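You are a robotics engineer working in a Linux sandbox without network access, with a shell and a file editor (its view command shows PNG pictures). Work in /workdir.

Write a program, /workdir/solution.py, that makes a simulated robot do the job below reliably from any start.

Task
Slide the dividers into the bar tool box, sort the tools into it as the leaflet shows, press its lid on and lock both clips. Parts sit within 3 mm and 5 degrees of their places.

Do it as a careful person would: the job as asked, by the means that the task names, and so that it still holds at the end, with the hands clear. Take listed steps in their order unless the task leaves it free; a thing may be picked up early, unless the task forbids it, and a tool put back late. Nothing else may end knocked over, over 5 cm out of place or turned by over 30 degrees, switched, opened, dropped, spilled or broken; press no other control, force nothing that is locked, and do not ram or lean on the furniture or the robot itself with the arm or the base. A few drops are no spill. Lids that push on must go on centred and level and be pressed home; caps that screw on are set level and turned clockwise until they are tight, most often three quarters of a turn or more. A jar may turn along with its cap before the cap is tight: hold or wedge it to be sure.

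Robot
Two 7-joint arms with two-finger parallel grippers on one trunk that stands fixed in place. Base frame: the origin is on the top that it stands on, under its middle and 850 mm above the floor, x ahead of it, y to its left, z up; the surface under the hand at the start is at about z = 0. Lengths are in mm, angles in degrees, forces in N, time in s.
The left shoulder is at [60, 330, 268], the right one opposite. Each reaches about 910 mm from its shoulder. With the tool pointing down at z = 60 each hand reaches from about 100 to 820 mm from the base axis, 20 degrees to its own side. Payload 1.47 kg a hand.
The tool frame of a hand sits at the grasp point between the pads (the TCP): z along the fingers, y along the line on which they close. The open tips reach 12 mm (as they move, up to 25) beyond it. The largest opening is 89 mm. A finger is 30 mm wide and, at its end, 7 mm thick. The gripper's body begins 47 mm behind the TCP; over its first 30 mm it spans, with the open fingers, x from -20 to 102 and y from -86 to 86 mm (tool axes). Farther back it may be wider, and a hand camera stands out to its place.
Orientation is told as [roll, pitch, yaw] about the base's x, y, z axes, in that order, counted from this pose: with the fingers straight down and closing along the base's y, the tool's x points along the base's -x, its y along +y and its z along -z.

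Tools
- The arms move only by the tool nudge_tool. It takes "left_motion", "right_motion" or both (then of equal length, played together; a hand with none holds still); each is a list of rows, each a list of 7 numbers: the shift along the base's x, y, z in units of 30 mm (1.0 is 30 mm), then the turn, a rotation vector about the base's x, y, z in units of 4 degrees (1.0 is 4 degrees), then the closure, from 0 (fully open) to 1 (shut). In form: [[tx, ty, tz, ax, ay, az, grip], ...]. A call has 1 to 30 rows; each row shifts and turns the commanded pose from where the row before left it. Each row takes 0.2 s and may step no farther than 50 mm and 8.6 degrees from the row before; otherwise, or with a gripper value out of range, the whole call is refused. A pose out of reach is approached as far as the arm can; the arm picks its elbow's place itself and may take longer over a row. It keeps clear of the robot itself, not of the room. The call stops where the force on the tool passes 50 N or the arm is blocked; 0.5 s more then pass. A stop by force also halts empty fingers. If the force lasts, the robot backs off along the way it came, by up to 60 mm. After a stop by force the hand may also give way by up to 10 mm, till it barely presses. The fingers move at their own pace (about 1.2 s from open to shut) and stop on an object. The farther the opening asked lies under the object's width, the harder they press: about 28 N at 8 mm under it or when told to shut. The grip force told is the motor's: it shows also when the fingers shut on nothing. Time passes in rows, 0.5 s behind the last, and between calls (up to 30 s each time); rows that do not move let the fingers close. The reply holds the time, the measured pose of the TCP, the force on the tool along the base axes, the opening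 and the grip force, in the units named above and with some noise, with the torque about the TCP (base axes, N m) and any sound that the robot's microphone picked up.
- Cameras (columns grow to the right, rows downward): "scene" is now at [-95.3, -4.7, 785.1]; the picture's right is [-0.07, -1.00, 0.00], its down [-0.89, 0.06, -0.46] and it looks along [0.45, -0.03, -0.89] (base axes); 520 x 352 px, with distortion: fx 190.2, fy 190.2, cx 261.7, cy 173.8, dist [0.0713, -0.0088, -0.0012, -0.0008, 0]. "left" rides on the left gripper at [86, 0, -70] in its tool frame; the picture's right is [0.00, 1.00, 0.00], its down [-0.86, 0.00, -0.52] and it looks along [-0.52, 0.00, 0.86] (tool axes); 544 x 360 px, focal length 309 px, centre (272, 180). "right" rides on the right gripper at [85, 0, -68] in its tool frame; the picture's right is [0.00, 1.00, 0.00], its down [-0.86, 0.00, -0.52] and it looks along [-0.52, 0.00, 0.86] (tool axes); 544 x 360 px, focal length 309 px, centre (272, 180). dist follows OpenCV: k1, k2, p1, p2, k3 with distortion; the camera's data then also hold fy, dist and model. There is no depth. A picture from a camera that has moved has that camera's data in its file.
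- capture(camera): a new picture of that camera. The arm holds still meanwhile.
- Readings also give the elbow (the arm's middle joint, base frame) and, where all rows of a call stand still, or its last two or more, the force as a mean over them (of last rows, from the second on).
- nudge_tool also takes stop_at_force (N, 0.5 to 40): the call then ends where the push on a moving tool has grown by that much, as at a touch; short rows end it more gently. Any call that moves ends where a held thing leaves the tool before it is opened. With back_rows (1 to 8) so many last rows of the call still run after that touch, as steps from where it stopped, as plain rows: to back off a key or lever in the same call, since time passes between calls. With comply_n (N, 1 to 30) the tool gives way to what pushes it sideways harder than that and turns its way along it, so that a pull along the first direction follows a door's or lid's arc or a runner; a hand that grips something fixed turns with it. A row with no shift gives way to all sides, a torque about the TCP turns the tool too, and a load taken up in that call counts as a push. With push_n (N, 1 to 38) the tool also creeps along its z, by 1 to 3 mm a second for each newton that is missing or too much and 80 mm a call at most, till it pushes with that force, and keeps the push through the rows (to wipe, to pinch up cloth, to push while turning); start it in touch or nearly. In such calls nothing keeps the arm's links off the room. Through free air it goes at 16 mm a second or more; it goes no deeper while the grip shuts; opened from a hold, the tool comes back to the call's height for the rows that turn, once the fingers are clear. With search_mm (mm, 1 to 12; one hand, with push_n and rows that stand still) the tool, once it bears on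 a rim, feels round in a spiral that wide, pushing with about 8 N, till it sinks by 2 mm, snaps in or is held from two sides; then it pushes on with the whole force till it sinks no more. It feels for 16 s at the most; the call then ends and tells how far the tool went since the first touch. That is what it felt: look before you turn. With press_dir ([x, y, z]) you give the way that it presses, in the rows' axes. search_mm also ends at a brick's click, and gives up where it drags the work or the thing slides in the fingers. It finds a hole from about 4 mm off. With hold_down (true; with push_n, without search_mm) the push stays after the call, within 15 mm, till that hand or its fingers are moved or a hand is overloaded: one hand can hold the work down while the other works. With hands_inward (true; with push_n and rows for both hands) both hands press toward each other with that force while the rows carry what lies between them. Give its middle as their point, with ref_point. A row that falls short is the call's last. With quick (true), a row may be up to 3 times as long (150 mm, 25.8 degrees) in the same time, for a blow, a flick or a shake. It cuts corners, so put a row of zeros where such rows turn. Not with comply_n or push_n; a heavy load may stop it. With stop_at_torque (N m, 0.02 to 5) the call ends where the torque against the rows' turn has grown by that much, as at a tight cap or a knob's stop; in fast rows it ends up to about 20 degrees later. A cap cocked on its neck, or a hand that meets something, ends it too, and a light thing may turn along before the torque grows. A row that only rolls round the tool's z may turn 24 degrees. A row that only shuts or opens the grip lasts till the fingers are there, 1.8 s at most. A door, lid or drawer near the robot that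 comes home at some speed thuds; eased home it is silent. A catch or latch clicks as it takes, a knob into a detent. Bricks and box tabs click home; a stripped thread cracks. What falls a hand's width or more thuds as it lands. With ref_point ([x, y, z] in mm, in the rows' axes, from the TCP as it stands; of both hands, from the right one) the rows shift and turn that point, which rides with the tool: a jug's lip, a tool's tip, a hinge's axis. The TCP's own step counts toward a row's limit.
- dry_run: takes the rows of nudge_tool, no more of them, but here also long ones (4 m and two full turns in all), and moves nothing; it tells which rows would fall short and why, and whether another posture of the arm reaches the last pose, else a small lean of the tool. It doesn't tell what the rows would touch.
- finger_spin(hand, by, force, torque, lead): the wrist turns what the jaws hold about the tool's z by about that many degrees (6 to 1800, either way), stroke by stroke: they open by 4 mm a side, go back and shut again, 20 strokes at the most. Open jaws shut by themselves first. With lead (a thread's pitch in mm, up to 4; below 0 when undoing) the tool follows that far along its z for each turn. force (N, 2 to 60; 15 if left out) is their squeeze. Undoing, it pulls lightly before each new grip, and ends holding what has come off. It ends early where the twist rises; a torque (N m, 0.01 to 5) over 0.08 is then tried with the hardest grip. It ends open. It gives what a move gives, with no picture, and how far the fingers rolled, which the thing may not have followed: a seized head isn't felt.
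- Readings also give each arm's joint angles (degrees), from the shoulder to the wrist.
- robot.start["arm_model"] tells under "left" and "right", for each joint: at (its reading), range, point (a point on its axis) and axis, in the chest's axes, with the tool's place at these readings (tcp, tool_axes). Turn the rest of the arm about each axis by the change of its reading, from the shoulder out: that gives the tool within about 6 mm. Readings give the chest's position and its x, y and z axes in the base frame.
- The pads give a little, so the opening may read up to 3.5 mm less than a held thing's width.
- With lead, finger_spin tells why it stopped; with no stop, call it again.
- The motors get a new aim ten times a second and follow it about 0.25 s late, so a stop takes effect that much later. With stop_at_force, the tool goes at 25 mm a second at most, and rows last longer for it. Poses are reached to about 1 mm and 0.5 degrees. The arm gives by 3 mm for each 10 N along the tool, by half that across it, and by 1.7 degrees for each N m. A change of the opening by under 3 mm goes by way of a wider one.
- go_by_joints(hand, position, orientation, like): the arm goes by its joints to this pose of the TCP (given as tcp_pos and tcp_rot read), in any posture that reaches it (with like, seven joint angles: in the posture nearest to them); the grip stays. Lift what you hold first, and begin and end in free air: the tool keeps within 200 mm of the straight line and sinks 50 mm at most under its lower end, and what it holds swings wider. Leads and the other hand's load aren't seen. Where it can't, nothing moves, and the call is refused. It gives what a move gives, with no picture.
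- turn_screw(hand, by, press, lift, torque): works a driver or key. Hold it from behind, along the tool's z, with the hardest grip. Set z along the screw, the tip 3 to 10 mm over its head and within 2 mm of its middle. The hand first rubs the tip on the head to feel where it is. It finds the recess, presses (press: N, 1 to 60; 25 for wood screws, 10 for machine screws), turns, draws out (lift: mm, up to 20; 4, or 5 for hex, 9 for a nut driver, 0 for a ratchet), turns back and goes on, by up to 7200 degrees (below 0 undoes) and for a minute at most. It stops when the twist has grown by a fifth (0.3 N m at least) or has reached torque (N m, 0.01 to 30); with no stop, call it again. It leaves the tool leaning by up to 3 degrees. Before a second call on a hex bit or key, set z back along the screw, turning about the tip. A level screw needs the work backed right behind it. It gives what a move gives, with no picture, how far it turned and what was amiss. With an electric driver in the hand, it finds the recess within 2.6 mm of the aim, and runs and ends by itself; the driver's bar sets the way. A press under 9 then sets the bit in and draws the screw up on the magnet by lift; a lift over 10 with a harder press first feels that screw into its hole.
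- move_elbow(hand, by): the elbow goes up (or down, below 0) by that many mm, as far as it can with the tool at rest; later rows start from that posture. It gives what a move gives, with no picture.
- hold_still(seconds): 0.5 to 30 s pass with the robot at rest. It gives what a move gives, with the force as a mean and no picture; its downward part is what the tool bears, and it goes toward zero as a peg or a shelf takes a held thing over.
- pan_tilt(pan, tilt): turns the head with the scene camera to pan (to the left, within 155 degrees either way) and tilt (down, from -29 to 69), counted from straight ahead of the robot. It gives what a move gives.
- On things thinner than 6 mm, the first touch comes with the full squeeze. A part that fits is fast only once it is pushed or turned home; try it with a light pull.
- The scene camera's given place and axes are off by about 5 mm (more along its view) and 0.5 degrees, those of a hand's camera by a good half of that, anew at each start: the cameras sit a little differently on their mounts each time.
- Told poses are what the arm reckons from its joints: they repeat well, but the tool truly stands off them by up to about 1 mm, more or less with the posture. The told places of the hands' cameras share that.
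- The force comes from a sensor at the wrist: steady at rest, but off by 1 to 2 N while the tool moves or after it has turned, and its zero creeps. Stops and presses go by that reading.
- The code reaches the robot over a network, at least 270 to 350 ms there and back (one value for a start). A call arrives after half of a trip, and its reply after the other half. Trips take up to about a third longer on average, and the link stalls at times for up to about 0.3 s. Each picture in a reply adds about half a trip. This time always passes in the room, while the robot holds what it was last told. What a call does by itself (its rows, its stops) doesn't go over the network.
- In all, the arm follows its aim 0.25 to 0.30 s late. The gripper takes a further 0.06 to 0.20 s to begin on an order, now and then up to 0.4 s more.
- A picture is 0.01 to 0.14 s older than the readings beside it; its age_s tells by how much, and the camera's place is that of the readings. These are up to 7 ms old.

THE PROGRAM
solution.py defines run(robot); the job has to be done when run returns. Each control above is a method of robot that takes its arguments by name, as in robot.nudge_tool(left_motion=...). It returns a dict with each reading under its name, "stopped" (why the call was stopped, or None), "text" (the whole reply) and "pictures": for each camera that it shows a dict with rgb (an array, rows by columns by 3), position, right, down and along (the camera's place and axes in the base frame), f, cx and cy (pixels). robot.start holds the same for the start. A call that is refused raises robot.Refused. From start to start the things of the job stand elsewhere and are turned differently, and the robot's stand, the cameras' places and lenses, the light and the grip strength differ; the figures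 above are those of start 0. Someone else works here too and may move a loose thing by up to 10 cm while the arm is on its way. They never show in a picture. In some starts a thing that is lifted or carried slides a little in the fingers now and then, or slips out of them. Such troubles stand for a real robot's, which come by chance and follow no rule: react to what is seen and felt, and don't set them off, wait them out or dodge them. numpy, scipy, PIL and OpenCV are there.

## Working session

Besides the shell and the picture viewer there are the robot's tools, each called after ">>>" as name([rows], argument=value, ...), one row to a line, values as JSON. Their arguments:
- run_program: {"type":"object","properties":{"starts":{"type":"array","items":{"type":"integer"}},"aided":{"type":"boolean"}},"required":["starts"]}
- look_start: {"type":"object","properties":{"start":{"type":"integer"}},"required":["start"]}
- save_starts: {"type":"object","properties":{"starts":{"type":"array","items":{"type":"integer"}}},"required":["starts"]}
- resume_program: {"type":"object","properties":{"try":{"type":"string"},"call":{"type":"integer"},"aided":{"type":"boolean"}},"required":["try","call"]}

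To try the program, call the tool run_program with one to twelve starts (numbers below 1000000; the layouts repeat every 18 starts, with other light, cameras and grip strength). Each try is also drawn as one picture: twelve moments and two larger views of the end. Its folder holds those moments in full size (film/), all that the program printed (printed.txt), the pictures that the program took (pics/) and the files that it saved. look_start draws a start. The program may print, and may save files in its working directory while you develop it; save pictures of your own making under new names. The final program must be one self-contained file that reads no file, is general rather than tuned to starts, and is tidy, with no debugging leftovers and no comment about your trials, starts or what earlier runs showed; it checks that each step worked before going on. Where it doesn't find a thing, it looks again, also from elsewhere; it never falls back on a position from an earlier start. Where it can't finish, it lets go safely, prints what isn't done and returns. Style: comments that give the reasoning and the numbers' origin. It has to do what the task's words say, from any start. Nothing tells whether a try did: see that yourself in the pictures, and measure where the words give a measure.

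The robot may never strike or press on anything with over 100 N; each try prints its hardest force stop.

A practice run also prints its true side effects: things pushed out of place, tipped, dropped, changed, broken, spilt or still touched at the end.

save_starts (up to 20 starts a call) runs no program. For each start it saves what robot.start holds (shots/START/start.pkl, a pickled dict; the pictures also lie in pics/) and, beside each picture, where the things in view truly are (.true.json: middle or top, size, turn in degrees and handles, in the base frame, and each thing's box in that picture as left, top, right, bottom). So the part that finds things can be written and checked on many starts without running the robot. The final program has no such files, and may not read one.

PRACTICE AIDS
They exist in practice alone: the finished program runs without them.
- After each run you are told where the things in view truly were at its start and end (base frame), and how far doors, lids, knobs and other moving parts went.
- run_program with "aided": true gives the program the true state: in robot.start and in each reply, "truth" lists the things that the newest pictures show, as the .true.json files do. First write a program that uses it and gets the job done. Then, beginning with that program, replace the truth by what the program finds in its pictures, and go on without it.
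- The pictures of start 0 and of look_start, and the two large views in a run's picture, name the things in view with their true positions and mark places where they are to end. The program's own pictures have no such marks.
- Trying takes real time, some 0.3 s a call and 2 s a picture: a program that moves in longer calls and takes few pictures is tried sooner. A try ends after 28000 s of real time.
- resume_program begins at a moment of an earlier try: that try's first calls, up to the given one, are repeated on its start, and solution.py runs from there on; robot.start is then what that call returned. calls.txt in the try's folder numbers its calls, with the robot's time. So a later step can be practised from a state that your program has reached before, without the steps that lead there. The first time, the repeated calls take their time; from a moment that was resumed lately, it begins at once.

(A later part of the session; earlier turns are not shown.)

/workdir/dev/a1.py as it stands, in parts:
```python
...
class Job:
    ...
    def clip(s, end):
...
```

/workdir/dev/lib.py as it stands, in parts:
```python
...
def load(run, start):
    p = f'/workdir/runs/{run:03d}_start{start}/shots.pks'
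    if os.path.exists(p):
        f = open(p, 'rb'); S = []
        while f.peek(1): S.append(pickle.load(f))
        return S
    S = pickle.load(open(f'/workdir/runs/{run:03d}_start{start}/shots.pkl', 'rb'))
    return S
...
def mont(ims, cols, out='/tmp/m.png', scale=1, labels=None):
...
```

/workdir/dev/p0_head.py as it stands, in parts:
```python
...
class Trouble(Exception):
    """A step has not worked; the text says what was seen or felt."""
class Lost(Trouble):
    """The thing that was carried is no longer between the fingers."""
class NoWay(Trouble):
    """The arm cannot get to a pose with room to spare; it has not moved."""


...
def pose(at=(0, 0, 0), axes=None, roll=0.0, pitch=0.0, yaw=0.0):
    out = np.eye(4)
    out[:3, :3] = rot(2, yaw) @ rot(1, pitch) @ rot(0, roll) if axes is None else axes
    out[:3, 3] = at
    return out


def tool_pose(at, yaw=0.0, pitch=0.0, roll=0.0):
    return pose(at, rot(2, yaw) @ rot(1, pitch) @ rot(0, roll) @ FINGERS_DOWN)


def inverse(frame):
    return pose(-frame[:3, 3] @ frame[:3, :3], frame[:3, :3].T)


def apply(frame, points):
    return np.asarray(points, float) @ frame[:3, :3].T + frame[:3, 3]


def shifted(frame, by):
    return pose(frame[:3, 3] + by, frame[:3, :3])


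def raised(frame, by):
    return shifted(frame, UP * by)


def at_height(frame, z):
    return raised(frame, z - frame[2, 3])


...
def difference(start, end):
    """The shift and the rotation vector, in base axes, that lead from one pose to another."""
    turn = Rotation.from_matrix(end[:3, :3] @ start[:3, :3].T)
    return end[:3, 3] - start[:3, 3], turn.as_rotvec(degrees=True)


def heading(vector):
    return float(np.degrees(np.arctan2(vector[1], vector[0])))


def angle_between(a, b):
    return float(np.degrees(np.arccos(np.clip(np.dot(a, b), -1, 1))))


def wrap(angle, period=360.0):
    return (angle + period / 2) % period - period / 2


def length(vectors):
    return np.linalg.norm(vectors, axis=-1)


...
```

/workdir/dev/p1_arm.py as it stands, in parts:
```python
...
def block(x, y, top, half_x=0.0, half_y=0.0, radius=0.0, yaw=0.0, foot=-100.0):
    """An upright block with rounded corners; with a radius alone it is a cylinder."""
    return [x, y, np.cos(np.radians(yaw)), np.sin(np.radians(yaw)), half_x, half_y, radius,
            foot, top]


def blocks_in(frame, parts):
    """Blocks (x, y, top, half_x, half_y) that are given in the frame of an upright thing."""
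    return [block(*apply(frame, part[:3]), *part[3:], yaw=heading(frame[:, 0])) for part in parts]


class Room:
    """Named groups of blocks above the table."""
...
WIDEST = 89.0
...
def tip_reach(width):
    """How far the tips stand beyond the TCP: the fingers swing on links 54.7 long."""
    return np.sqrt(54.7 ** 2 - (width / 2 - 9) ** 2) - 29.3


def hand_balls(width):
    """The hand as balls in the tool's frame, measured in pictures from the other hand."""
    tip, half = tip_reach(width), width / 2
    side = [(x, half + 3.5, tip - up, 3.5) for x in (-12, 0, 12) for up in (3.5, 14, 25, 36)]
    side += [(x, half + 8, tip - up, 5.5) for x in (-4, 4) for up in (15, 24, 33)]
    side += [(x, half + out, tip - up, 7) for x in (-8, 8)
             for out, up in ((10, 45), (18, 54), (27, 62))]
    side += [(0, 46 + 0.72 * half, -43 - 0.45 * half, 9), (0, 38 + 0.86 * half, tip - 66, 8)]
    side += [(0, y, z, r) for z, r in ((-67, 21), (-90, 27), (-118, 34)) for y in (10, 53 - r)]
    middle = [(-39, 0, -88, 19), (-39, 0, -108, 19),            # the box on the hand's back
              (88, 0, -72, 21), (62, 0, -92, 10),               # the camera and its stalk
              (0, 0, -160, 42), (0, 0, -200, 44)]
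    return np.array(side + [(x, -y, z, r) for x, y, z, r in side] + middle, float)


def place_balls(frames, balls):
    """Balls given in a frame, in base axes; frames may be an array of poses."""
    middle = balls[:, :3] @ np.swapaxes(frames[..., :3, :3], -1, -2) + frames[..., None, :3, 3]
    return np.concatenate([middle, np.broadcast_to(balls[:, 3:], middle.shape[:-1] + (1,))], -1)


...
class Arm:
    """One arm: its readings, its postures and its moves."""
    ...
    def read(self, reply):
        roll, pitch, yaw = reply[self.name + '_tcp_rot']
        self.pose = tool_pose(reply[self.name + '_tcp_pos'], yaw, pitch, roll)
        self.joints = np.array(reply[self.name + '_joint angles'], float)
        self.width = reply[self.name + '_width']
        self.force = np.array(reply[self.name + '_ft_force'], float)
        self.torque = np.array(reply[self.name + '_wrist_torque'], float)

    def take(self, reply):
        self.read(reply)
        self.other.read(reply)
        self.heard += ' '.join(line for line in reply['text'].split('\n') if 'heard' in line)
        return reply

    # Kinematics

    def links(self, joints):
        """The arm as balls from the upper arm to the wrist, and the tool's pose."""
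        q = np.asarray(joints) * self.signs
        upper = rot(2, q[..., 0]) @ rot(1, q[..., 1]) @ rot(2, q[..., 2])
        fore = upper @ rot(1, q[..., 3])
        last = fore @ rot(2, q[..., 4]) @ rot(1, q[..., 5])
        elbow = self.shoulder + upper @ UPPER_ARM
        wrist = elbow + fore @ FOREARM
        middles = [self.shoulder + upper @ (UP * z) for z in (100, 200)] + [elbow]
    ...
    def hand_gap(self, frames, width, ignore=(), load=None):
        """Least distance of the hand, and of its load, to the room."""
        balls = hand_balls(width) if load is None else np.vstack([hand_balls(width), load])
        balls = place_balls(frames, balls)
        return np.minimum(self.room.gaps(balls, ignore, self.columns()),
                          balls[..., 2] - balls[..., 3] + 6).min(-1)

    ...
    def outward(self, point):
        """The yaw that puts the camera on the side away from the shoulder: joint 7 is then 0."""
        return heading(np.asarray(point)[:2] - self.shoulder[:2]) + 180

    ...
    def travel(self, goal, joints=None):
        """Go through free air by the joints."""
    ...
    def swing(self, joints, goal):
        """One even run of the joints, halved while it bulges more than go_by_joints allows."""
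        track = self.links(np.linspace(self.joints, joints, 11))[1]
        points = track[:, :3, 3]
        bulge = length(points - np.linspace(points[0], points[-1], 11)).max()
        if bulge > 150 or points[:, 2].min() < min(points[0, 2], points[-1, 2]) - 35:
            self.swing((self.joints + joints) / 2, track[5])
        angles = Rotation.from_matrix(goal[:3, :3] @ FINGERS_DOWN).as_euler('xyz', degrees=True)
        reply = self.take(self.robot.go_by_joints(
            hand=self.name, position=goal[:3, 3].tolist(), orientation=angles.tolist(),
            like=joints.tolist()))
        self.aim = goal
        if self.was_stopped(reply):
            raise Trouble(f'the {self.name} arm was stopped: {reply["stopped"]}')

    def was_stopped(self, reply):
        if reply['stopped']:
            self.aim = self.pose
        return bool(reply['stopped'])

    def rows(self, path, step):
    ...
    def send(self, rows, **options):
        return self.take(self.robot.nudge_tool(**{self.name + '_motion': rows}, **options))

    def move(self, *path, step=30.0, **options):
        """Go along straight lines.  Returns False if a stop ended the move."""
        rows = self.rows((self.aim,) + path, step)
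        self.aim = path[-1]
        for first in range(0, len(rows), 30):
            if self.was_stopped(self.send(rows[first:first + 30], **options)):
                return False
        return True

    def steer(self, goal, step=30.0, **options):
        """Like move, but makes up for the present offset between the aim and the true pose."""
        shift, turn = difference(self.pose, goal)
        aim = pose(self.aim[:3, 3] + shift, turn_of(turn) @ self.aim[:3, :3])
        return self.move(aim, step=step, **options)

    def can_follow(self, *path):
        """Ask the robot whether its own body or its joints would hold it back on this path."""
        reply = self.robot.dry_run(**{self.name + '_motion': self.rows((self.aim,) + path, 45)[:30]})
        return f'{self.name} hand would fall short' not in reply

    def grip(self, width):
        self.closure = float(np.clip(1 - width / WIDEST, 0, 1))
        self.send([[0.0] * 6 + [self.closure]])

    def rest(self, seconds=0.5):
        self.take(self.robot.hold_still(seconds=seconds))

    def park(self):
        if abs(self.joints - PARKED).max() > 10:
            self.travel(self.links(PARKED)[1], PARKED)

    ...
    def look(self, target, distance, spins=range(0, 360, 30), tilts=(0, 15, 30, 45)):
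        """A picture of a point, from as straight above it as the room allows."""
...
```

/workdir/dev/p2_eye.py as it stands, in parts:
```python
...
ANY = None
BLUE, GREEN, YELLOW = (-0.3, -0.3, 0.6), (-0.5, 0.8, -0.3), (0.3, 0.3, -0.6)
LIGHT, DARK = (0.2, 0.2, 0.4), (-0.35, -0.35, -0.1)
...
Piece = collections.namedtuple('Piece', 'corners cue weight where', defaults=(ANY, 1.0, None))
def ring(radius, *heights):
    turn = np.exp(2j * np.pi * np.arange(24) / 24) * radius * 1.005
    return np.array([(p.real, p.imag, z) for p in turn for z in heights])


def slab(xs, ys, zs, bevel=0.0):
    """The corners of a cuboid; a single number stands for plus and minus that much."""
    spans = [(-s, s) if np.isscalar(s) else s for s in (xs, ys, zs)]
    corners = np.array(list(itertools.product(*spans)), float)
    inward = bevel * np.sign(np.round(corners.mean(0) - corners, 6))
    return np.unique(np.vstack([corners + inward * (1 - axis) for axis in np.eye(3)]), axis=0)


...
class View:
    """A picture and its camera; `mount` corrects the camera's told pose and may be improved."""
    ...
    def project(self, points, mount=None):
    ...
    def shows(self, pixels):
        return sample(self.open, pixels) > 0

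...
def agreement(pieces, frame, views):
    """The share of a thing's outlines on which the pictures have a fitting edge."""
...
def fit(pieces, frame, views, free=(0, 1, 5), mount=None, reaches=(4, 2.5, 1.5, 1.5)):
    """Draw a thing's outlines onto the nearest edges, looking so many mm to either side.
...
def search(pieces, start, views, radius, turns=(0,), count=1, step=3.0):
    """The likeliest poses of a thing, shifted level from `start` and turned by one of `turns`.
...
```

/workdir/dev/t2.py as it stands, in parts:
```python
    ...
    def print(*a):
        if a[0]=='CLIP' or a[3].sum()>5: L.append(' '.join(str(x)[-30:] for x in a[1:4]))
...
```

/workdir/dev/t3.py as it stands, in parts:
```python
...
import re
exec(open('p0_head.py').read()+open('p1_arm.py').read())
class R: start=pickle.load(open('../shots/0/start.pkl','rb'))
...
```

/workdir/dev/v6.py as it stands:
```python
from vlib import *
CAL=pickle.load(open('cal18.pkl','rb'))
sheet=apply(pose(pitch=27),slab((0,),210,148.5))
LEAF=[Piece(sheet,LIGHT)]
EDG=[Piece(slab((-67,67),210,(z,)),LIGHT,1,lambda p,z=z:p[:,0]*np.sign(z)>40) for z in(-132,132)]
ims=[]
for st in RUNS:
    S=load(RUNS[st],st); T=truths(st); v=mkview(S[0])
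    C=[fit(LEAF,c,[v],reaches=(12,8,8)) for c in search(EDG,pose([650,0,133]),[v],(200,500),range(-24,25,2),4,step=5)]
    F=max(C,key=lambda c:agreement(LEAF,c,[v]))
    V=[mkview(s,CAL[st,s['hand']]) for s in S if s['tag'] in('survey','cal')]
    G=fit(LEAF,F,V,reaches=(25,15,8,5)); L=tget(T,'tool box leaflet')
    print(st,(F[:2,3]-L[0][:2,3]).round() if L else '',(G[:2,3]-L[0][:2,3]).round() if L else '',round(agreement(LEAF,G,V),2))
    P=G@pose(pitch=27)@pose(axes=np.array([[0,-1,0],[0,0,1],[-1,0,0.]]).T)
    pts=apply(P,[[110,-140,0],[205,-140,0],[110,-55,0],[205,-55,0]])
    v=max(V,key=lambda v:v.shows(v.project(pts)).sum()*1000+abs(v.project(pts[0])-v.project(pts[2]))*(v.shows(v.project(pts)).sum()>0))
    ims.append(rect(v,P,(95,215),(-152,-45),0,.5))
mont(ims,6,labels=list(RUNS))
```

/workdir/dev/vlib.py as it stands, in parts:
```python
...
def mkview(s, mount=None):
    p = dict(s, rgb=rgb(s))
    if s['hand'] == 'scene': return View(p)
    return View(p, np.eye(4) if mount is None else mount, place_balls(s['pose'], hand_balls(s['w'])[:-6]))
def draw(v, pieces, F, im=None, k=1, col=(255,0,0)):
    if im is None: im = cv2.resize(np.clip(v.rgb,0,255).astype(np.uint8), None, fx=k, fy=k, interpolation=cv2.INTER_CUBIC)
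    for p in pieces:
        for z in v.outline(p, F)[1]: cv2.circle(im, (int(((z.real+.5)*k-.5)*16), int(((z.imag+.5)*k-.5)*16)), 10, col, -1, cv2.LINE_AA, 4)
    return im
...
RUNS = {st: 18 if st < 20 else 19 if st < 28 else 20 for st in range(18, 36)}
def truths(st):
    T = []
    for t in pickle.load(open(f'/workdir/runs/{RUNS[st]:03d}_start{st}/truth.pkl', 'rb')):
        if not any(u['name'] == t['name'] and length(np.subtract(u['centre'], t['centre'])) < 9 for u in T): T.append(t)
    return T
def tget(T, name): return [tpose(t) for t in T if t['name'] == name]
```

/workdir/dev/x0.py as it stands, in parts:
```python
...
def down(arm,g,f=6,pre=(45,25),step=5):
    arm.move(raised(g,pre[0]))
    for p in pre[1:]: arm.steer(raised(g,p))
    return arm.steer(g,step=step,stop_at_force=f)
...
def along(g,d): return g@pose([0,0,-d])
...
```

View /tmp/m.png

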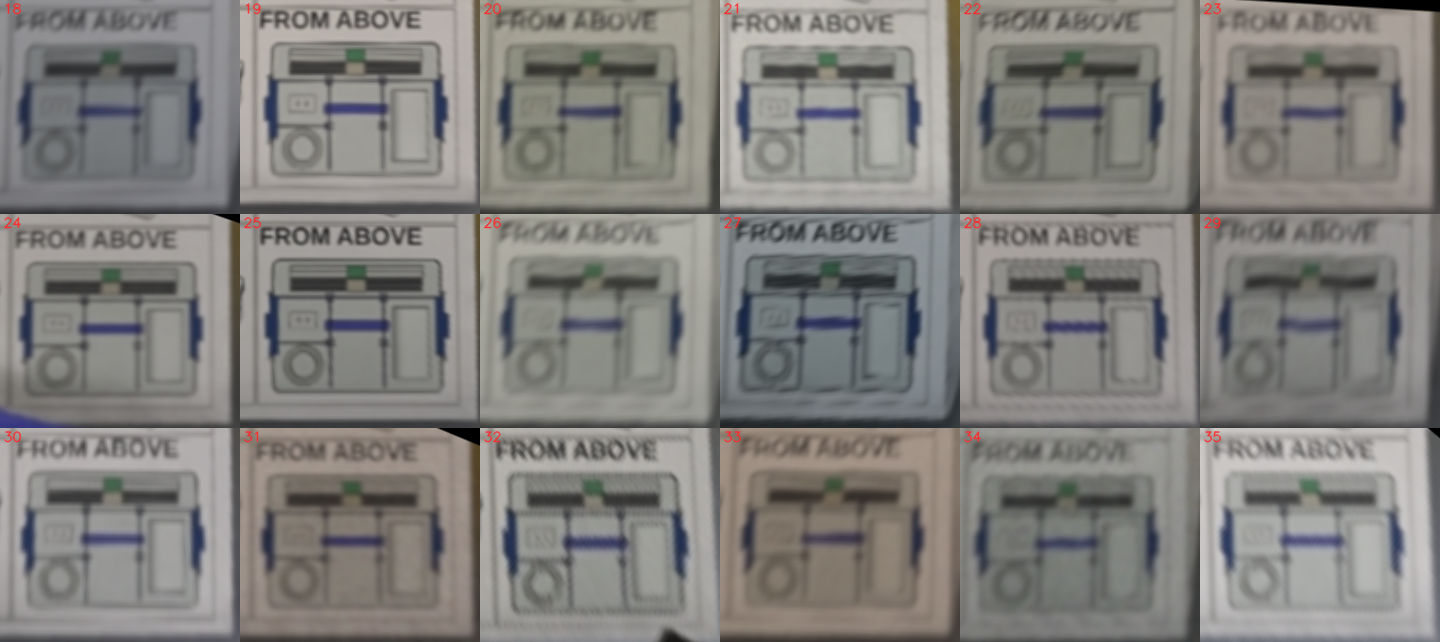

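```bash
cd /workdir; grep -h -o -E "(stopped|row [0-9]+|heard|REFUSED|out of reach).*" runs/*/log.txt | sed -E 's/[0-9.-]+/N/g' | cut -c1-250 | sort | uniq -c | sort -rn | head -24; grep -h -B1 -A1 "out of reach" runs/017*/log.txt | cut -c1-330 | head -12
cd dev; cat > v7.py <<'E'
from vlib import *
CAL=pickle.load(open('cal18.pkl','rb'))
JUG=[Piece(ring(92,298),LIGHT),Piece(np.vstack([ring(96,270,295),ring(72,0)]),ANY)]
PAIR=JUG+[Piece(p.corners*[.95,.95,.9]+[159,-130,0],p.cue) for p in JUG]
ims=[]
for st in RUNS:
    S=load(RUNS[st],st); T=truths(st); v=mkview(S[0])
    C=[fit(PAIR,c,[v],reaches=(12,8,8)) for c in search(PAIR,pose([600,300,0]),[v],(300,500),range(-21,22,3),4,step=5)]
    a=[agreement(PAIR,c,[v]) for c in C]; F=C[np.argmax(a)]
    V=[mkview(s,CAL[st,s['hand']]) for s in S if s['tag'] in('survey',)]
    G=fit(PAIR,F,V+[v],reaches=(20,12,8,5)); P=tget(T,'water pitcher lid')[0][:2,3]
    print(st,P,(F[:2,3]-P).round(),round(heading(F[:,0])),np.round(a,2),(G[:2,3]-P).round(),round(heading(G[:,0])),round(agreement(PAIR,G,V),2))
    if st in (18,19,23):
        for w in (V[6],V[7]): ims.append(draw(w,PAIR,G))
mont(ims,2)
E
python3 v7.py
```

```text
     69 stopped in row N (left hand): FORCE
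     58 stopped in row N (right hand): FORCE
     47 REFUSED go_by_joints it found no way there; nothing moved {'hand': 'left', 'position': [N, N, N], 'orientation': [N, N, N], 'like': [N, N, N, N, N, N, N]}
     43 REFUSED go_by_joints it found no way there; nothing moved {'hand': 'right', 'position': [N, N, N], 'orientation': [N, N, N], 'like': [N, N, N, N, N, N, N]}
     16 heard: click
     12 stopped in row N (left hand): the force on the tool changed by as much as was asked; the commanded pose now lies on the row's line, as far along as the tool got
      9 stopped in row N (right hand): the force on the tool changed by as much as was asked; the commanded pose now lies on the row's line, as far along as the tool got
      9 heard: snap stopped in row N (right hand): FORCE
      5 REFUSED go_by_joints it found no way there; nothing moved {'hand': 'right', 'position': [N, N, N], 'orientation': [NeN, N, N], 'like': [N, N, N, N, N, N, N]}
      5 REFUSED go_by_joints it found no way there; nothing moved {'hand': 'left', 'position': [N, N, N], 'orientation': [NeN, N, N], 'like': [N, N, N, N, N, N, N]}
      4 out of reach, approached as far as the arm can: row N (row N: the arm would meet the other arm; short by N mm and N degrees)
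      4 heard: thud
      3 stopped in row N (left hand): the held thing left the tool
      2 stopped in row N (right hand): the held thing left the tool
      2 heard: snap
      1 stopped: stopped (left hand): the held thing left the tool; the commanded pose is now the measured one')
      1 stopped in row N (left hand): the held thing left the tool; the commanded pose is now the measured one
      1 stopped (left hand): the held thing left the tool
      1 out of reach, approached as far as the arm can: row N (row N: the arm is stretched; short by N mm and N degrees)
      1 heard: snap stopped in row N (right hand): the force on the tool changed by as much as was asked; the commanded pose now lies on the row's line, as far along as the tool got
      1 heard: pop
      1 heard: click stopped in row N (left hand): FORCE
      1 REFUSED left [ N N  N] [ N  N   N  N  N  N N] it found no way there; nothing moved
   #257 captu l {'camera': 'left'}
   #258 nudge l {'stop_at_force': 4} d=[-0.6,0.5,-42.3] t=446.3 [212.5,-356.6,76.9] [0.1,0.0,179.9] F[-0.1,0.1,0.0] T[-0.02,-0.01,0.0] w=26.5/0.1 left hand out of reach, approached as far as the arm can: row 1 (row 1: the arm would meet the other arm; short by 5.0 mm and 0.0 degrees)
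   #259 nudge l  d=[0.0,0.0,0.0] t=448.0 [212.5,-356.6,76.8] [0.1,0.0,179.9] F[0.2,0.0,-0.5] T[0.0,0.02,0.0] w=0.0/22.1
--
   #260 nudge l  d=[0.0,0.0,0.0] t=449.2 [212.5,-356.6,76.8] [0.1,0.0,179.9] F[0.3,0.1,0.0] T[-0.02,0.04,0.01] w=6.1/0.1
   #261 nudge l  d=[0.0,0.0,185.9] t=451.2 [211.7,-354.9,191.4] [0.1,0.1,179.9] F[0.5,-0.2,-0.4] T[0.04,0.09,0.0] w=6.1/0.0 left hand out of reach, approached as far as the arm can: row 5 (row 5: the arm is stretched; short by 18.0 mm and 0.0 degrees)
   #262 captu l {'camera': 'left'}
--
   #171 captu r {'camera': 'right'}
   #172 nudge r  d=[0.4,-0.3,-77.4] t=297.4 [127.0,126.2,165.0] [0.2,-15.0,-125.1] F[0.1,0.4,-0.5] T[-0.08,0.02,0.0] w=72.0/0.1 right hand out of reach, approached as far as the arm can: row 1 (row 1: the arm would meet the other arm; short by 13.0 mm and 0.0 degrees)
   #173 captu r {'camera': 'right'}
   #174 nudge r {'stop_at_force': 4} d=[0.2,-0.1,-106.8] t=298.9 [127.1,126.2,165.1] [0.2,-15.0,-125.1] F[0.0,-0.1,-0.1] T[0.01,0.01,0.0] w=72.0/0.2 right hand out of reach, approached as far as the arm can: row 1 (row 1: the arm would meet the other arm; short by 5.0 mm and 0.0 degrees)
18 [616. 488.] [-6. -7.] -1 [0.92 0.47 0.4  0.38] [-7. -6.] -1 0.45
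19 [616. 488.] [ 9. 19.] -4 [0.76 0.56 0.35 0.34] [ 8. 18.] -4 0.16
20 [616. 388.] [ 6. 12.] -2 [0.83 0.49 0.52 0.34] [ 1. 11.] -2 0.21
21 [616. 388.] [10. -8.] -3 [0.81 0.5  0.54 0.3 ] [  0. -13.] 0 0.36
22 [616. 538.] [4. 8.] -2 [0.85 0.56 0.31 0.36] [-7. -5.] 3 0.27
23 [616. 388.] [4. 5.] -2 [0.92 0.51 0.3  0.38] [-7. -3.] -1 0.51
24 [616. 488.] [22. 20.] -4 [0.68 0.56 0.29 0.37] [17. 16.] -2 0.06
25 [616. 488.] [13.  6.] -3 [0.84 0.54 0.39 0.37] [11.  1.] -1 0.08
26 [616. 488.] [ 1. 15.] -3 [0.86 0.58 0.42 0.37] [-7.  7.] -4 0.28
27 [616. 488.] [-1.  6.] -4 [0.87 0.54 0.35 0.37] [-10.   0.] -1 0.42
28 [566. 388.] [12.  7.] -3 [0.88 0.55 0.36 0.32] [7. 6.] -2 0.26
29 [566. 438.] [11.  8.] -3 [0.85 0.56 0.55 0.34] [-3.  3.] -3 0.43
30 [616. 388.] [11.  9.] -2 [0.87 0.54 0.52 0.34] [ 0. 10.] -6 0.31
31 [566. 488.] [9. 3.] 0 [0.92 0.52 0.36 0.31] [-2. -7.] 4 0.37
32 [566. 438.] [18. 13.] -4 [0.7  0.54 0.37 0.34] [25. 13.] -1 0.16
33 [616. 488.] [14. 19.] -4 [0.78 0.53 0.38 0.36] [ 5. 14.] -3 0.17
34 [616. 488.] [-4.  4.] 0 [0.82 0.49 0.37 0.39] [-8. -3.] -1 0.46
35 [616. 388.] [ 5. -0.] -2 [0.87 0.53 0.51 0.34] [-8. -6.] 0 0.57
```

View /tmp/m.png

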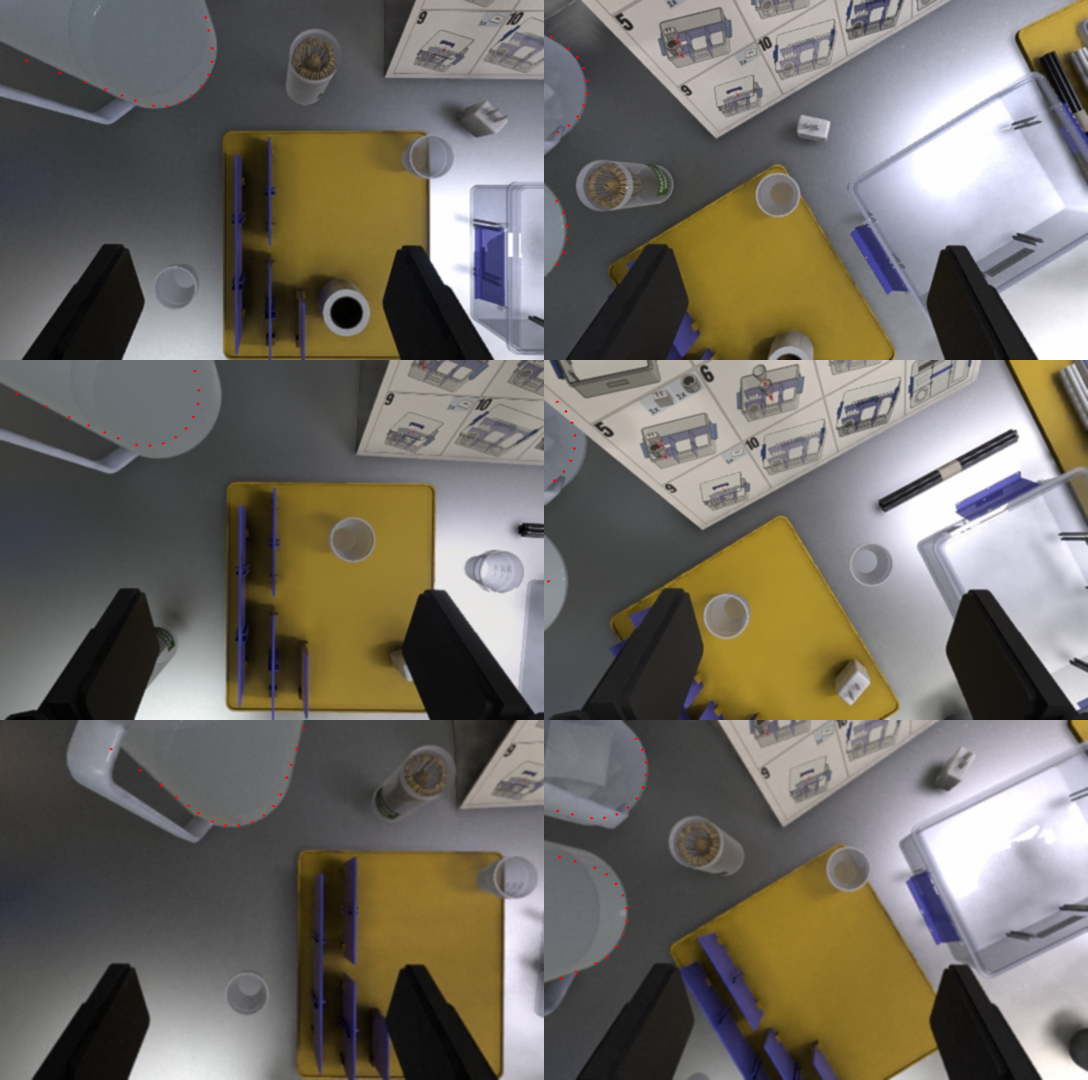

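```bash
cd /workdir/dev; python3 - <<'E'
s=open('p1_arm.py').read()
s=s.replace("""        self.force = np.array(reply[self.name + '_ft_force'], float)
        self.torque = np.array(reply[self.name + '_wrist_torque'], float)
""","""        self.squeeze = reply[self.name + '_finger_force']
""")
s=s.replace("""if 'heard' in line)
        return reply
""","""if 'heard' in line)
        fell_short = 'out of reach' in reply['text']
        if reply['stopped'] or fell_short:
            self.aim = self.pose
        # Fingers that have lost their thing run on freely to the opening that was asked for.
        empty = self.squeeze < 2 or self.width < (1 - self.closure) * WIDEST + 1.2
        if self.load is not None and empty:
            self.load = None
            raise Lost(f'it slipped out of the {self.name} hand')
        if fell_short:
            raise NoWay(f'the {self.name} arm fell short')
        return reply
""")
s=s.replace("""        reply = self.take(self.robot.go_by_joints(
            hand=self.name, position=goal[:3, 3].tolist(), orientation=angles.tolist(),
            like=joints.tolist()))
        self.aim = goal
        if self.was_stopped(reply):
            raise Trouble(f'the {self.name} arm was stopped: {reply["stopped"]}')

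    def was_stopped(self, reply):
        if reply['stopped']:
            self.aim = self.pose
        return bool(reply['stopped'])
""","""        reply = self.robot.go_by_joints(hand=self.name, position=goal[:3, 3].tolist(),
                                        orientation=angles.tolist(), like=joints.tolist())
        self.aim = goal
        if self.take(reply)['stopped']:
            raise Trouble(reply['stopped'])
""")
s=s.replace("if self.was_stopped(self.send(rows[first:first + 30], **options)):","if self.send(rows[first:first + 30], **options)['stopped']:")
a=s.index("    def can_follow"); b=s.index("    def grip(self")
s=s[:a]+'''    def feel(self, goal, force, step=5.0):
        """Go toward a pose until something resists; returns the distance that is left."""
        left = np.inf
        for _ in range(4):
            if self.steer(goal, step, stop_at_force=force):
                return 0.0
            # A thing that slides in the fingers jolts the wrist too, but not twice at one spot.
            before, left = left, length(difference(self.pose, goal)[0])
            if left < 5 or before - left < 1.5:
                break
        return left

'''+s[b:]
a=s.index("    def rest(self"); b=s.index("    def park")
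s=s[:a]+s[b:]
open('p1_arm.py','w').write(s)
s=open('p0_head.py').read()
s=s.replace('"""The arm cannot get to a pose with room to spare; it has not moved."""','"""The arm cannot get to a pose with room to spare."""')
open('p0_head.py','w').write(s)
E
cat > p3_things.py <<'E'

# ---------------------------------------------------------------------------------------------
# The things.  Their sizes were measured in pictures and by touch.
# ---------------------------------------------------------------------------------------------

FLOOR, DIVIDER_TOP, RIM = 4.0, 59.5, 86.0       # heights in the box
TRAY_FLOOR = 6.0
HALF_TURN = pose(yaw=180)

# The tool's pose in a thing's frame, the width that is gripped, and the opening on the way in.
Grasp = collections.namedtuple('Grasp', 'cost frame width opening')


def pinch(at, width, yaw=0.0, pitch=0.0, inset=0.0):
    """The tool's pose with the finger tips `inset` beyond a point."""
    return tool_pose(at, yaw, pitch) @ pose([0, 0, inset - tip_reach(width)])


class Hold:
    """Moves a held thing by its own poses, which are given in some frame."""

    def __init__(self, arm, in_hand, frame):
        self.arm, self.in_hand, self.frame = arm, in_hand, frame

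    def tool(self, where):
        return self.frame @ where @ inverse(self.in_hand)

    def go(self, where, step=30.0):
        self.arm.steer(self.tool(where), step)

    def feel(self, where, force, step=5.0):
        return self.arm.feel(self.tool(where), force, step)

    def set_down(self, where, force=3.0):
        """Lower the thing till it stands.  It may hang some 15 mm lower than it was gripped."""
        self.go(raised(where, 80))
        return self.feel(raised(where, -3), force) < 20


class Thing:
    """How a thing looks, how it is gripped and how it goes into its place in the box."""

    half = None                 # half of its size along its own axes
    pieces = None
    sure = 0.6                  # the least agreement of its outlines with a close view
    round = False               # the same all round its z axis
    squeeze_to = 0.0            # the opening that is asked for to hold it
    slack = 6.0                 # how far the fingers can open in its compartment
    carry_height = 120.0        # of its lowest point; the standing whisk reaches to 111

    def __init__(self, name, place=None):
        self.name, self.place = name, place
        self.pose = None
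        self.packed = False

    def spins(self):
        """The turns about its z axis that leave it as it was."""
        return [pose(yaw=yaw) for yaw in range(0, 360, 20 if self.round else 180)]

    def heights(self, frame):
        """Its lowest and its highest point."""
        reach = abs(frame[2, :3]) * self.half
        reach = length(reach[:2]) + reach[2] if self.round else reach.sum()
        return frame[2, 3] - reach, frame[2, 3] + reach

    def covers(self, point):
        return self.pose is not None and all(abs(apply(inverse(self.pose), point)) < self.half + 4)

    def balls(self):
        radius = np.clip(self.half.min(), 6, 27)
        rows = [np.linspace(-h, h, int(np.ceil(h / 20)) + 1) for h in (self.half - radius).clip(0)]
        return np.array([(*middle, radius) for middle in itertools.product(*rows)])

    def blocks(self):
        top = self.heights(self.pose)[1]
        if self.round and abs(self.pose[2, 2]) > 0.99:
            return [block(*self.pose[:2, 3], top, radius=self.half[0])]
        plan = np.float32(apply(self.pose, slab(*self.half))[:, :2])
        middle, (long, wide), yaw = cv2.minAreaRect(plan)
        return [block(*middle, top, long / 2, wide / 2, yaw=yaw)]

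    def close_view(self, arm):
        top = at_height(self.pose, self.heights(self.pose)[1])
        return arm.look(top[:3, 3], 170 + 0.6 * self.half[0])

    def misplacement(self, box):
        """The shift, in the box's axes, and the angle by which it is off its place."""
        now = inverse(box) @ self.pose
        angle = angle_between(now[:3, 2], self.place[:3, 2])
        if not self.round:
            angle = max(angle, abs(wrap(angle_between(now[:3, 0], self.place[:3, 0]), 180)))
        return now[:3, 3] - self.place[:3, 3], angle

    def releases(self, grasp):
        """The poses in the box in which it may be let go."""
        return [self.place, self.place @ HALF_TURN]

    def put(self, hold, where):
        """Bring it down from above the box; tells whether it felt right."""
        return hold.set_down(where)

    def nudge(self, job, shift):
        """Correct a small misplacement without lifting it; False if that cannot be done."""
        return False


class Box(Thing):
    half = np.array([127, 97, 43.0])
    sure = 0.4
    clips = [Piece(slab((end * 142, end * 153.5), 43.5, (53,)), BLUE, 1,
                   lambda points: abs(points[:, 0]) > 147) for end in (1, -1)]
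    pieces = clips + [Piece(slab(119.3, 90.3, (RIM,), 5), DARK),
                      Piece(slab(123, 94, (RIM,), 6), LIGHT),
                      Piece(slab(120.6, 90.8, (FLOOR,), 3), ANY, 0.5)]
    # The label and the dividers' guides tell its front from its back.
    marks = [Piece(slab(30, (-92,), (41, 57)), ANY, 2)] + [
        Piece(apply(pose([x, y, 0], yaw=yaw), slab((-4, 0), 3.5, (FLOOR, 48)))) for x, y, yaw in
        ((120, 41.5, 0), (-120, 41.5, 180), (-120, -25, 180), (-40.5, -90, -90), (40.5, -90, -90))]

    def heights(self, frame):
        return frame[2, 3], frame[2, 3] + RIM

    def blocks(self):
        """The walls, the open clips and their hinges."""
        return blocks_in(self.pose, [part for s in (1, -1) for part in (
            (s * 123.5, 0, RIM, 3.5, 97), (0, s * 93.5, RIM, 127, 3.5),
            (s * 140, 0, 60, 14, 45), (s * 130, 0, 74, 5, 52))])

    def close_view(self, arm):
        """From 270 above, the whole box fits into a picture that lies along it."""
        middle, yaw = apply(self.pose, [0, 0, 50]), heading(self.pose[:, 0])
        try:
            return arm.look(middle, 270, spins=(yaw, yaw + 180), tilts=(0, 15))
        except NoWay:
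            return arm.look(middle, 330)


class Divider(Thing):
    def __init__(self, name, size, place):
        super().__init__(name, place)
        self.half = np.array([size / 2, 1.5, 27.5])
        self.pieces = [Piece(slab(*self.half), BLUE)]

    def grasps(self):
        # A cross divider has ribs in its middle, 13 thick, which end 11 under its top.
        width, depths = (13, (30, 23)) if self.half[0] == 64 else (3, (20, 13))
        return [Grasp(abs(pitch) / 15 + shallow, pinch([0, 0, 27.5 - depth], width, 0, pitch),
                      width, width + 14)
                for shallow, depth in enumerate(depths) for pitch in (0, 20, -20)]

    def put(self, hold, where):
        """One end is laid against the box's wall and slid down it into the guide."""
        lead = -1 if where[:2, 0].sum() > 0 else 1
        corner = np.array([lead * self.half[0], 0, -27.5])
        # The long one has only 2 mm of play between two walls, so it enters one end first.
        tilt = 4 * lead * (self.half[0] > 100)

        def at(beyond, height, pitch=0.0):
            moved = pose(corner + [lead * beyond, 0, height - FLOOR], pitch=pitch)
            return where @ moved @ pose(-corner)

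        hold.go(at(-3.5, RIM + 18, tilt))
        height = RIM - 9 + hold.feel(at(-3.5, RIM - 10, tilt), 3)
        hold.go(at(1.8, height, tilt), step=2)
        if tilt:
            hold.feel(at(1.6, height), 4, step=2)
        return hold.feel(at(1.0, FLOOR - 4), 6) < 20

    def nudge(self, job, shift):
        """One that is in its guides but stands proud is pressed home."""
        if length(shift[:2]) > 4:
            return False
        top = self.place @ pinch([0, 0, 27.5], 0, 90)
        arm, tool = job.reach_in([top, top @ HALF_TURN], 0, shift[2] + 10)
        arm.feel(raised(tool, -3), 12, step=3)
        return True


class Charger(Thing):
    half = np.array([20, 12, 29.0])
    sure = 0.6
    pieces = [Piece(slab(19.5, 11.5, (12,), 2), LIGHT, 0.5),
              Piece(slab(20, 12, (-29, 13), 2), ANY, 1.5)]

    def grasps(self):
        return [Grasp(abs(pitch) / 15, pinch([0, 0, 3], 24, 0, pitch, 7), 24, 44)
                for pitch in (0, 15, -15, 30, -30)]

    def releases(self, grasp):
        """A leaning hand has to lean away from the end wall."""
        return [where for where in super().releases(grasp) if (where @ grasp.frame)[0, 2] < 0.01]


class Roll(Thing):
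    half = np.array([29, 29, 20.0])
    sure, round, slack = 0.72, True, 5.0
    pieces = [Piece(ring(29, 20)), Piece(ring(20.2, 20), DARK, 2), Piece(ring(29, -20, 20))]

    def grasps(self):
        """Its compartment has no room for two fingers beside it, so its wall is pinched."""
        return [Grasp(0, pinch([20.7, 0, 4], 17, yaw), 16.7, 28) for yaw in (90, -90)]

    def releases(self, grasp):
        return [shifted(self.place, [-7, 0, 0])]        # leaves room for the outer finger

    def nudge(self, job, shift):
        """Fingers that are 10 apart just fill its hole and take it along."""
        if length(shift) > 14:
            return False
        hole = [shifted(self.place @ pinch([0, 0, 12], 5, yaw), shift) for yaw in (90, -90)]
        arm, tool = job.reach_in(hole, 0, 33)
        if arm.feel(tool, 3) < 2:
            arm.grip(10)
            arm.steer(shifted(tool, -job.box.pose[:3, :2] @ shift[:2] * 1.07), step=2)
            arm.grip(3)
        return True


class Cup(Thing):
    half = np.array([26.3, 26.3, 24.0])
    sure, round, slack = 0.7, True, 10.0
    squeeze_to = 45.0           # thin plastic: this presses with about 15 N
    pieces = [Piece(ring(26.8, 24), LIGHT, 0.5), Piece(ring(24.8, 24), DARK, 0.5),
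              Piece(ring(26.3, 24)),
              Piece(np.vstack([ring(25, 22), ring(17, -24)]), ANY, 1, lambda p: p[:, 2] < 18)]

    def grasps(self):
        return [Grasp(abs(pitch) / 15, pinch([0, 0, 20], 52, 0, pitch, 8), 51.5, 72)
                for pitch in (0, 15, -15, 30, -30)]


class Whisk(Thing):
    half = np.array([27, 27, 52.5])
    sure, round, slack = 0.48, True, 4.0
    pieces = [Piece(ring(27, 52)), Piece(ring(27, -52, 52)),
              Piece(np.vstack([ring(23.5, 46), ring(11, -5)]), DARK)]

    def grasps(self):
        """Aslant, so that the hand clears the table both while it stands and when it lies."""
        return [Grasp((60 - abs(pitch)) / 20, pinch([0, 0, 36], 54, 0, pitch, 5), 53.2, 76)
                for pitch in (60, -60, 45, -45)]

    def releases(self, grasp):
        """Its foot is on the floor, the held end 12 degrees up: only the tips fit beside it."""
        return [pose([78, -77.5, FLOOR], roll=12) @ pose([0, 52.5, 27], roll=-90)
                @ pose(yaw=90 * np.sign(grasp.frame[0, 2]))]

    def put(self, hold, where):
        hold.go(shifted(where, [0, 3, 92]))
        hold.feel(shifted(where, [0, 3, 25]), 3)
        return hold.feel(raised(where, -3), 3) < 20

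    def nudge(self, job, shift):
        """Pressed on by two tips 44 apart, it rolls in between them and can be drawn along."""
        if length(shift) > 20 or abs(shift[2]) > 5:
            return False
        astride = [pinch(self.place[:3, 3] + [0, shift[1], 13], 44, yaw) for yaw in (90, -90)]
        arm, tool = job.reach_in(astride, 44, 20)
        arm.feel(tool, 5, step=2)
        if abs(shift[1]) > 1.5:
            pressing = raised(arm.aim, -1.5)
            arm.move(pressing, shifted(pressing, -job.box.pose[:3, 1] * shift[1]), step=1.5)
        arm.move(raised(arm.aim, 6), step=2)
        return True


def bundle(half_length):
    """Seven straws: six of them lie round the middle one."""
    ends = [6.7 * np.exp(1j * turn) + 3.3 * np.exp(1j * (turn + aside))
            for turn in np.arange(6) * np.pi / 3 for aside in (-0.4, 0.4)]
    return np.array([(x, p.real, p.imag) for x in (-half_length, half_length) for p in ends])


class Straws(Thing):
    """The hand does not fit into their lane, so one end is set down and the other let sink."""

    half = np.array([100, 10, 9.0])
    slack, carry_height = 4.0, 150.0
    incline = skid = off_wall = None

    def grasps(self):
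        return [Grasp(pitch / 20, pinch([84 - pitch / 3, 0, pitch / 4 - 6], 20, 0, pitch) @ spin,
                      19.8, 27) for pitch in (0, 20) for spin in self.spins()]

    def releases(self, grasp):
        return [shifted(self.place, [0, 0.7, 0]) @ spin
                @ pose([self.skid - 100, 0, -9], pitch=-self.incline) @ pose([100, 0, 9])
                for spin in self.spins()]

    def put(self, hold, where):
        hold.go(shifted(where, [0, -self.off_wall, 100]))
        left = hold.feel(shifted(where, [0, -self.off_wall, 5]), 2)
        if left > 25:
            return False
        hold.go(raised(where, 5 + 1.2 * left), step=2)
        hold.feel(raised(where, -4), 1.5, step=2)
        return True


class WhiteStraws(Straws):
    sure = 0.45
    pieces = [Piece(bundle(100), LIGHT), Piece(bundle(13.2), GREEN)]
    incline, skid, off_wall = 28.5, 5.0, 4.0    # the outer finger has to stay above the rim


class BlackStraws(Straws):
    sure = 0.3
    pieces = [Piece(bundle(100), DARK, 2),
              Piece(bundle(14), LIGHT, 1, lambda points: abs(points[:, 0]) > 13.9)]
    incline, skid, off_wall = 19.5, 1.0, 0.0    # the inner finger has to stay above the divider


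class Lid(Thing):
    half = np.array([127, 97, 18.0])
    sure, slack = 0.65, 16.0
    pieces = [Piece(slab(48, 7, (10, 18), 1), BLUE),            # the handle
              Piece(slab(119, 89, (-8,), 4), YELLOW),           # inside its blue seal
              Piece(slab(127, 97, (-18, -5), 2))]

    def grasps(self):
        return [Grasp(abs(pitch) / 10, pinch([0, 0, 2 + abs(pitch) / 6], 14, 0, pitch), 14, 40)
                for pitch in (0, 20, -20)]

    def blocks(self):
        return blocks_in(self.pose, [(0, 0, -5, 127, 97), (0, 0, 18, 48, 7)])

    def put(self, hold, where):
        hold.go(raised(where, 25))
        hold.arm.heard = ''
        left = hold.feel(raised(where, -8), 15, step=3)
        return 'snap' in hold.arm.heard or left < 9.5


def packing_list():
    """The leaflet's steps in their order, with each thing's place in the box."""
    return [
        Divider('long divider', 238, pose([0, 41.5, 31.5])),
        Divider('left cross divider', 128, pose([-40.5, -25, 31.5], yaw=90)),
        Divider('right cross divider', 128, pose([40.5, -25, 31.5], yaw=90)),
        Divider('short divider', 77, pose([-81, -25, 31.5])),
        Charger('charger', pose([-81, 8.25, 33])),
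        Roll('sticker roll', pose([-81, -58.25, 24])),
        *(Cup(f'cup {n + 1}', pose([0, -25, 28 + 14 * n])) for n in range(3)),
        Whisk('whisk', pose([81, -25, 31], roll=-90)),
        WhiteStraws('white straws', pose([0, 79.3, 13])),
        BlackStraws('black straws', pose([0, 58.7, 13])),
        Lid('lid', pose([0, 0, 97]))]

E
cat > p4_job.py <<'E'

# ---------------------------------------------------------------------------------------------
# The job
# ---------------------------------------------------------------------------------------------

TABLE_MIDDLE, TABLE_REACH = pose([300, 0, 0]), (360, 660)       # all that the hands can get at
LEAFLET = [Piece(apply(pose(pitch=27), slab((0,), 210, 148.5)), LIGHT)]     # A3, leaning back
LEAFLET_EDGES = [Piece(slab(67, 210, (z,)), LIGHT, 1, lambda p, z=z: p[:, 0] * z > 5000)
                 for z in (-132, 132)]
PITCHERS = [Piece(corners * scale + at, cue)
            for scale, at in ((1, 0), ([0.95, 0.95, 0.9], [159, -130, 0]))
            for corners, cue in ((ring(92, 298), LIGHT),
                                 (np.vstack([ring(96, 270, 295), ring(72, 0)]), ANY))]
TRAY = [Piece(slab(140, 155, (10,), 8), YELLOW)]
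RACK = [(0, 0, 0), (75, -40, 0), (-75, -40, 0), (-95, -80, 0)]      # the dividers' pegs on a tray

# The task allows 3 mm and 5 degrees; the rest is left for the error of the measurement.
NEAR_ENOUGH, STRAIGHT_ENOUGH = 2.0, 3.5

Route = collections.namedtuple('Route', 'cost arm grasp spin joints where')


def views_of(frame, views, count=3):
    """The views that show a pose nearest to their middle."""
    point = frame[None, :3, 3]
    views = sorted(views, key=lambda view: abs(view.project(point)[0] - view.centre)
                   + 300 * (not view.shows(view.project(point))[0]))
    return views[:count]


def detect(pieces, start, views, radius, turns=(0,), count=4, settle=None):
    """(agreement, pose) for the likeliest poses of a thing, the best first."""
    found = []
    for frame in search(pieces, start, views, radius, turns, count):
        frame = settle(frame) if settle else frame
        near = views_of(frame, views)
        frame = fit(pieces, frame, near, (0, 1, 5) if len(turns) > 1 else (0, 1),
                    reaches=(5, 3, 2, 1.5))
        found.append((agreement(pieces, frame, near), frame))
    return sorted(found, key=lambda option: -option[0])


class Job:
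    def __init__(self, robot):
        self.robot = robot
        self.room = Room()
        self.arms = left, right = Arm(robot, 'left', self.room), Arm(robot, 'right', self.room)
        left.other, right.other = right, left
        self.box = Box('box')
        self.things = packing_list()
        self.trays = []
        self.open_clips = {'right clip': 0, 'left clip': 180}
        # The arms' ideas of one spot differ by 2 to 3 mm, so each goes by its own camera.
        self.box_seen_by = None

    # Finding things

    def note(self, thing, frame):
        thing.pose = frame
        self.room.groups[thing.name] = thing.blocks()

    def ground(self, point):
        """The height of what a thing stands on there."""
        for frame, half, height in [(self.box.pose, (120, 90), FLOOR)] + [
                (tray, (140, 155), TRAY_FLOOR) for tray in self.trays]:
            if frame is not None and all(abs(apply(inverse(frame), point)[:2]) < half):
                return height
        return 0.0

    def grounded(self, thing, frame):
        if thing is self.box:
            return at_height(frame, 0)
        return raised(frame, self.ground(frame[:3, 3]) - thing.heights(frame)[0])

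    def spot(self, thing, views, start, radius, turn=180, count=3, sure=None):
        """Find a thing within so many mm and degrees of a pose, where no other one is known."""
        step = min(15, 300 / length(thing.half[:2]))
        turns = (0,) if thing.round else np.arange(-turn, turn, step)
        for score, frame in detect(thing.pieces, start, views, radius, turns, count,
                                   lambda frame: self.grounded(thing, frame)):
            middle = at_height(frame, np.mean(thing.heights(frame)))[:3, 3]
            taken = any(other.covers(middle) for other in self.things if other is not thing)
            if score >= (sure or thing.sure) and not taken:
                self.note(thing, frame)
                return True
        return False

    def note_leaflet(self, frame):
        slope = [(0.51 * z + 33, 0, z + 15, 100, 210) for z in range(0, 265, 15)]
        beside = [(200, -600, 200, 200, 380)]           # a basket and bottles stand to its right
        self.room.groups['leaflet'] = blocks_in(at_height(frame, 0), slope + beside)

    def find_tall_things(self):
        """The leaflet and two pitchers stand in the arms' way; the head's camera finds them."""
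        views = []
        for pan in (0, 25):
            self.robot.pan_tilt(pan=pan, tilt=56)
            views.append(View(self.robot.capture(camera='scene')['pictures']['scene']))
        found = []
        for rough, pieces in ((LEAFLET_EDGES, LEAFLET), (PITCHERS, PITCHERS)):
            start = pose([650, 0, 133 * (pieces is LEAFLET)])
            frames = [fit(pieces, frame, views, reaches=(12, 8, 8)) for frame in
                      search(rough, start, views, (250, 700), range(-30, 31, 3), 5, step=5)]
            found.append(max(frames, key=lambda frame: agreement(pieces, frame, views)))
        leaflet, pitchers = found
        self.note_leaflet(leaflet)
        # Bodies and handles, 15 mm larger than they are because this camera is coarse.
        self.room.groups['pitchers'] = [
            block(*apply(pitchers, top), radius=radius) for top, radius in (
                ((-8, -8, 309), 112), ((-109, 30, 280), 40),
                ((140, -138, 285), 108), ((15, -160, 260), 35))]
        self.room.groups['unseen'] = [block(300, y, 260, 500, 200) for y in (900, -900)]
        return leaflet

    def survey(self, aside=0):
        """Pictures of the whole table, from 430 above it."""
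        views = []
        for arm in self.arms[::-1]:
            for x, y in ((340, 540), (430, 330), (450, 90), (270, 180), (120, 110)):
                target = [x + aside, arm.side * (y - aside), 0]
                spins = arm.outward(target) + 90 + aside + np.array([0, 30, -30])
                try:
                    views.append(arm.look(target, 430, spins))
                except NoWay:
                    continue
        return views

    def calibrate(self, arm):
        """Views of the box from several sides agree only if the camera's mount is right."""
        views, frame = [], self.box.pose
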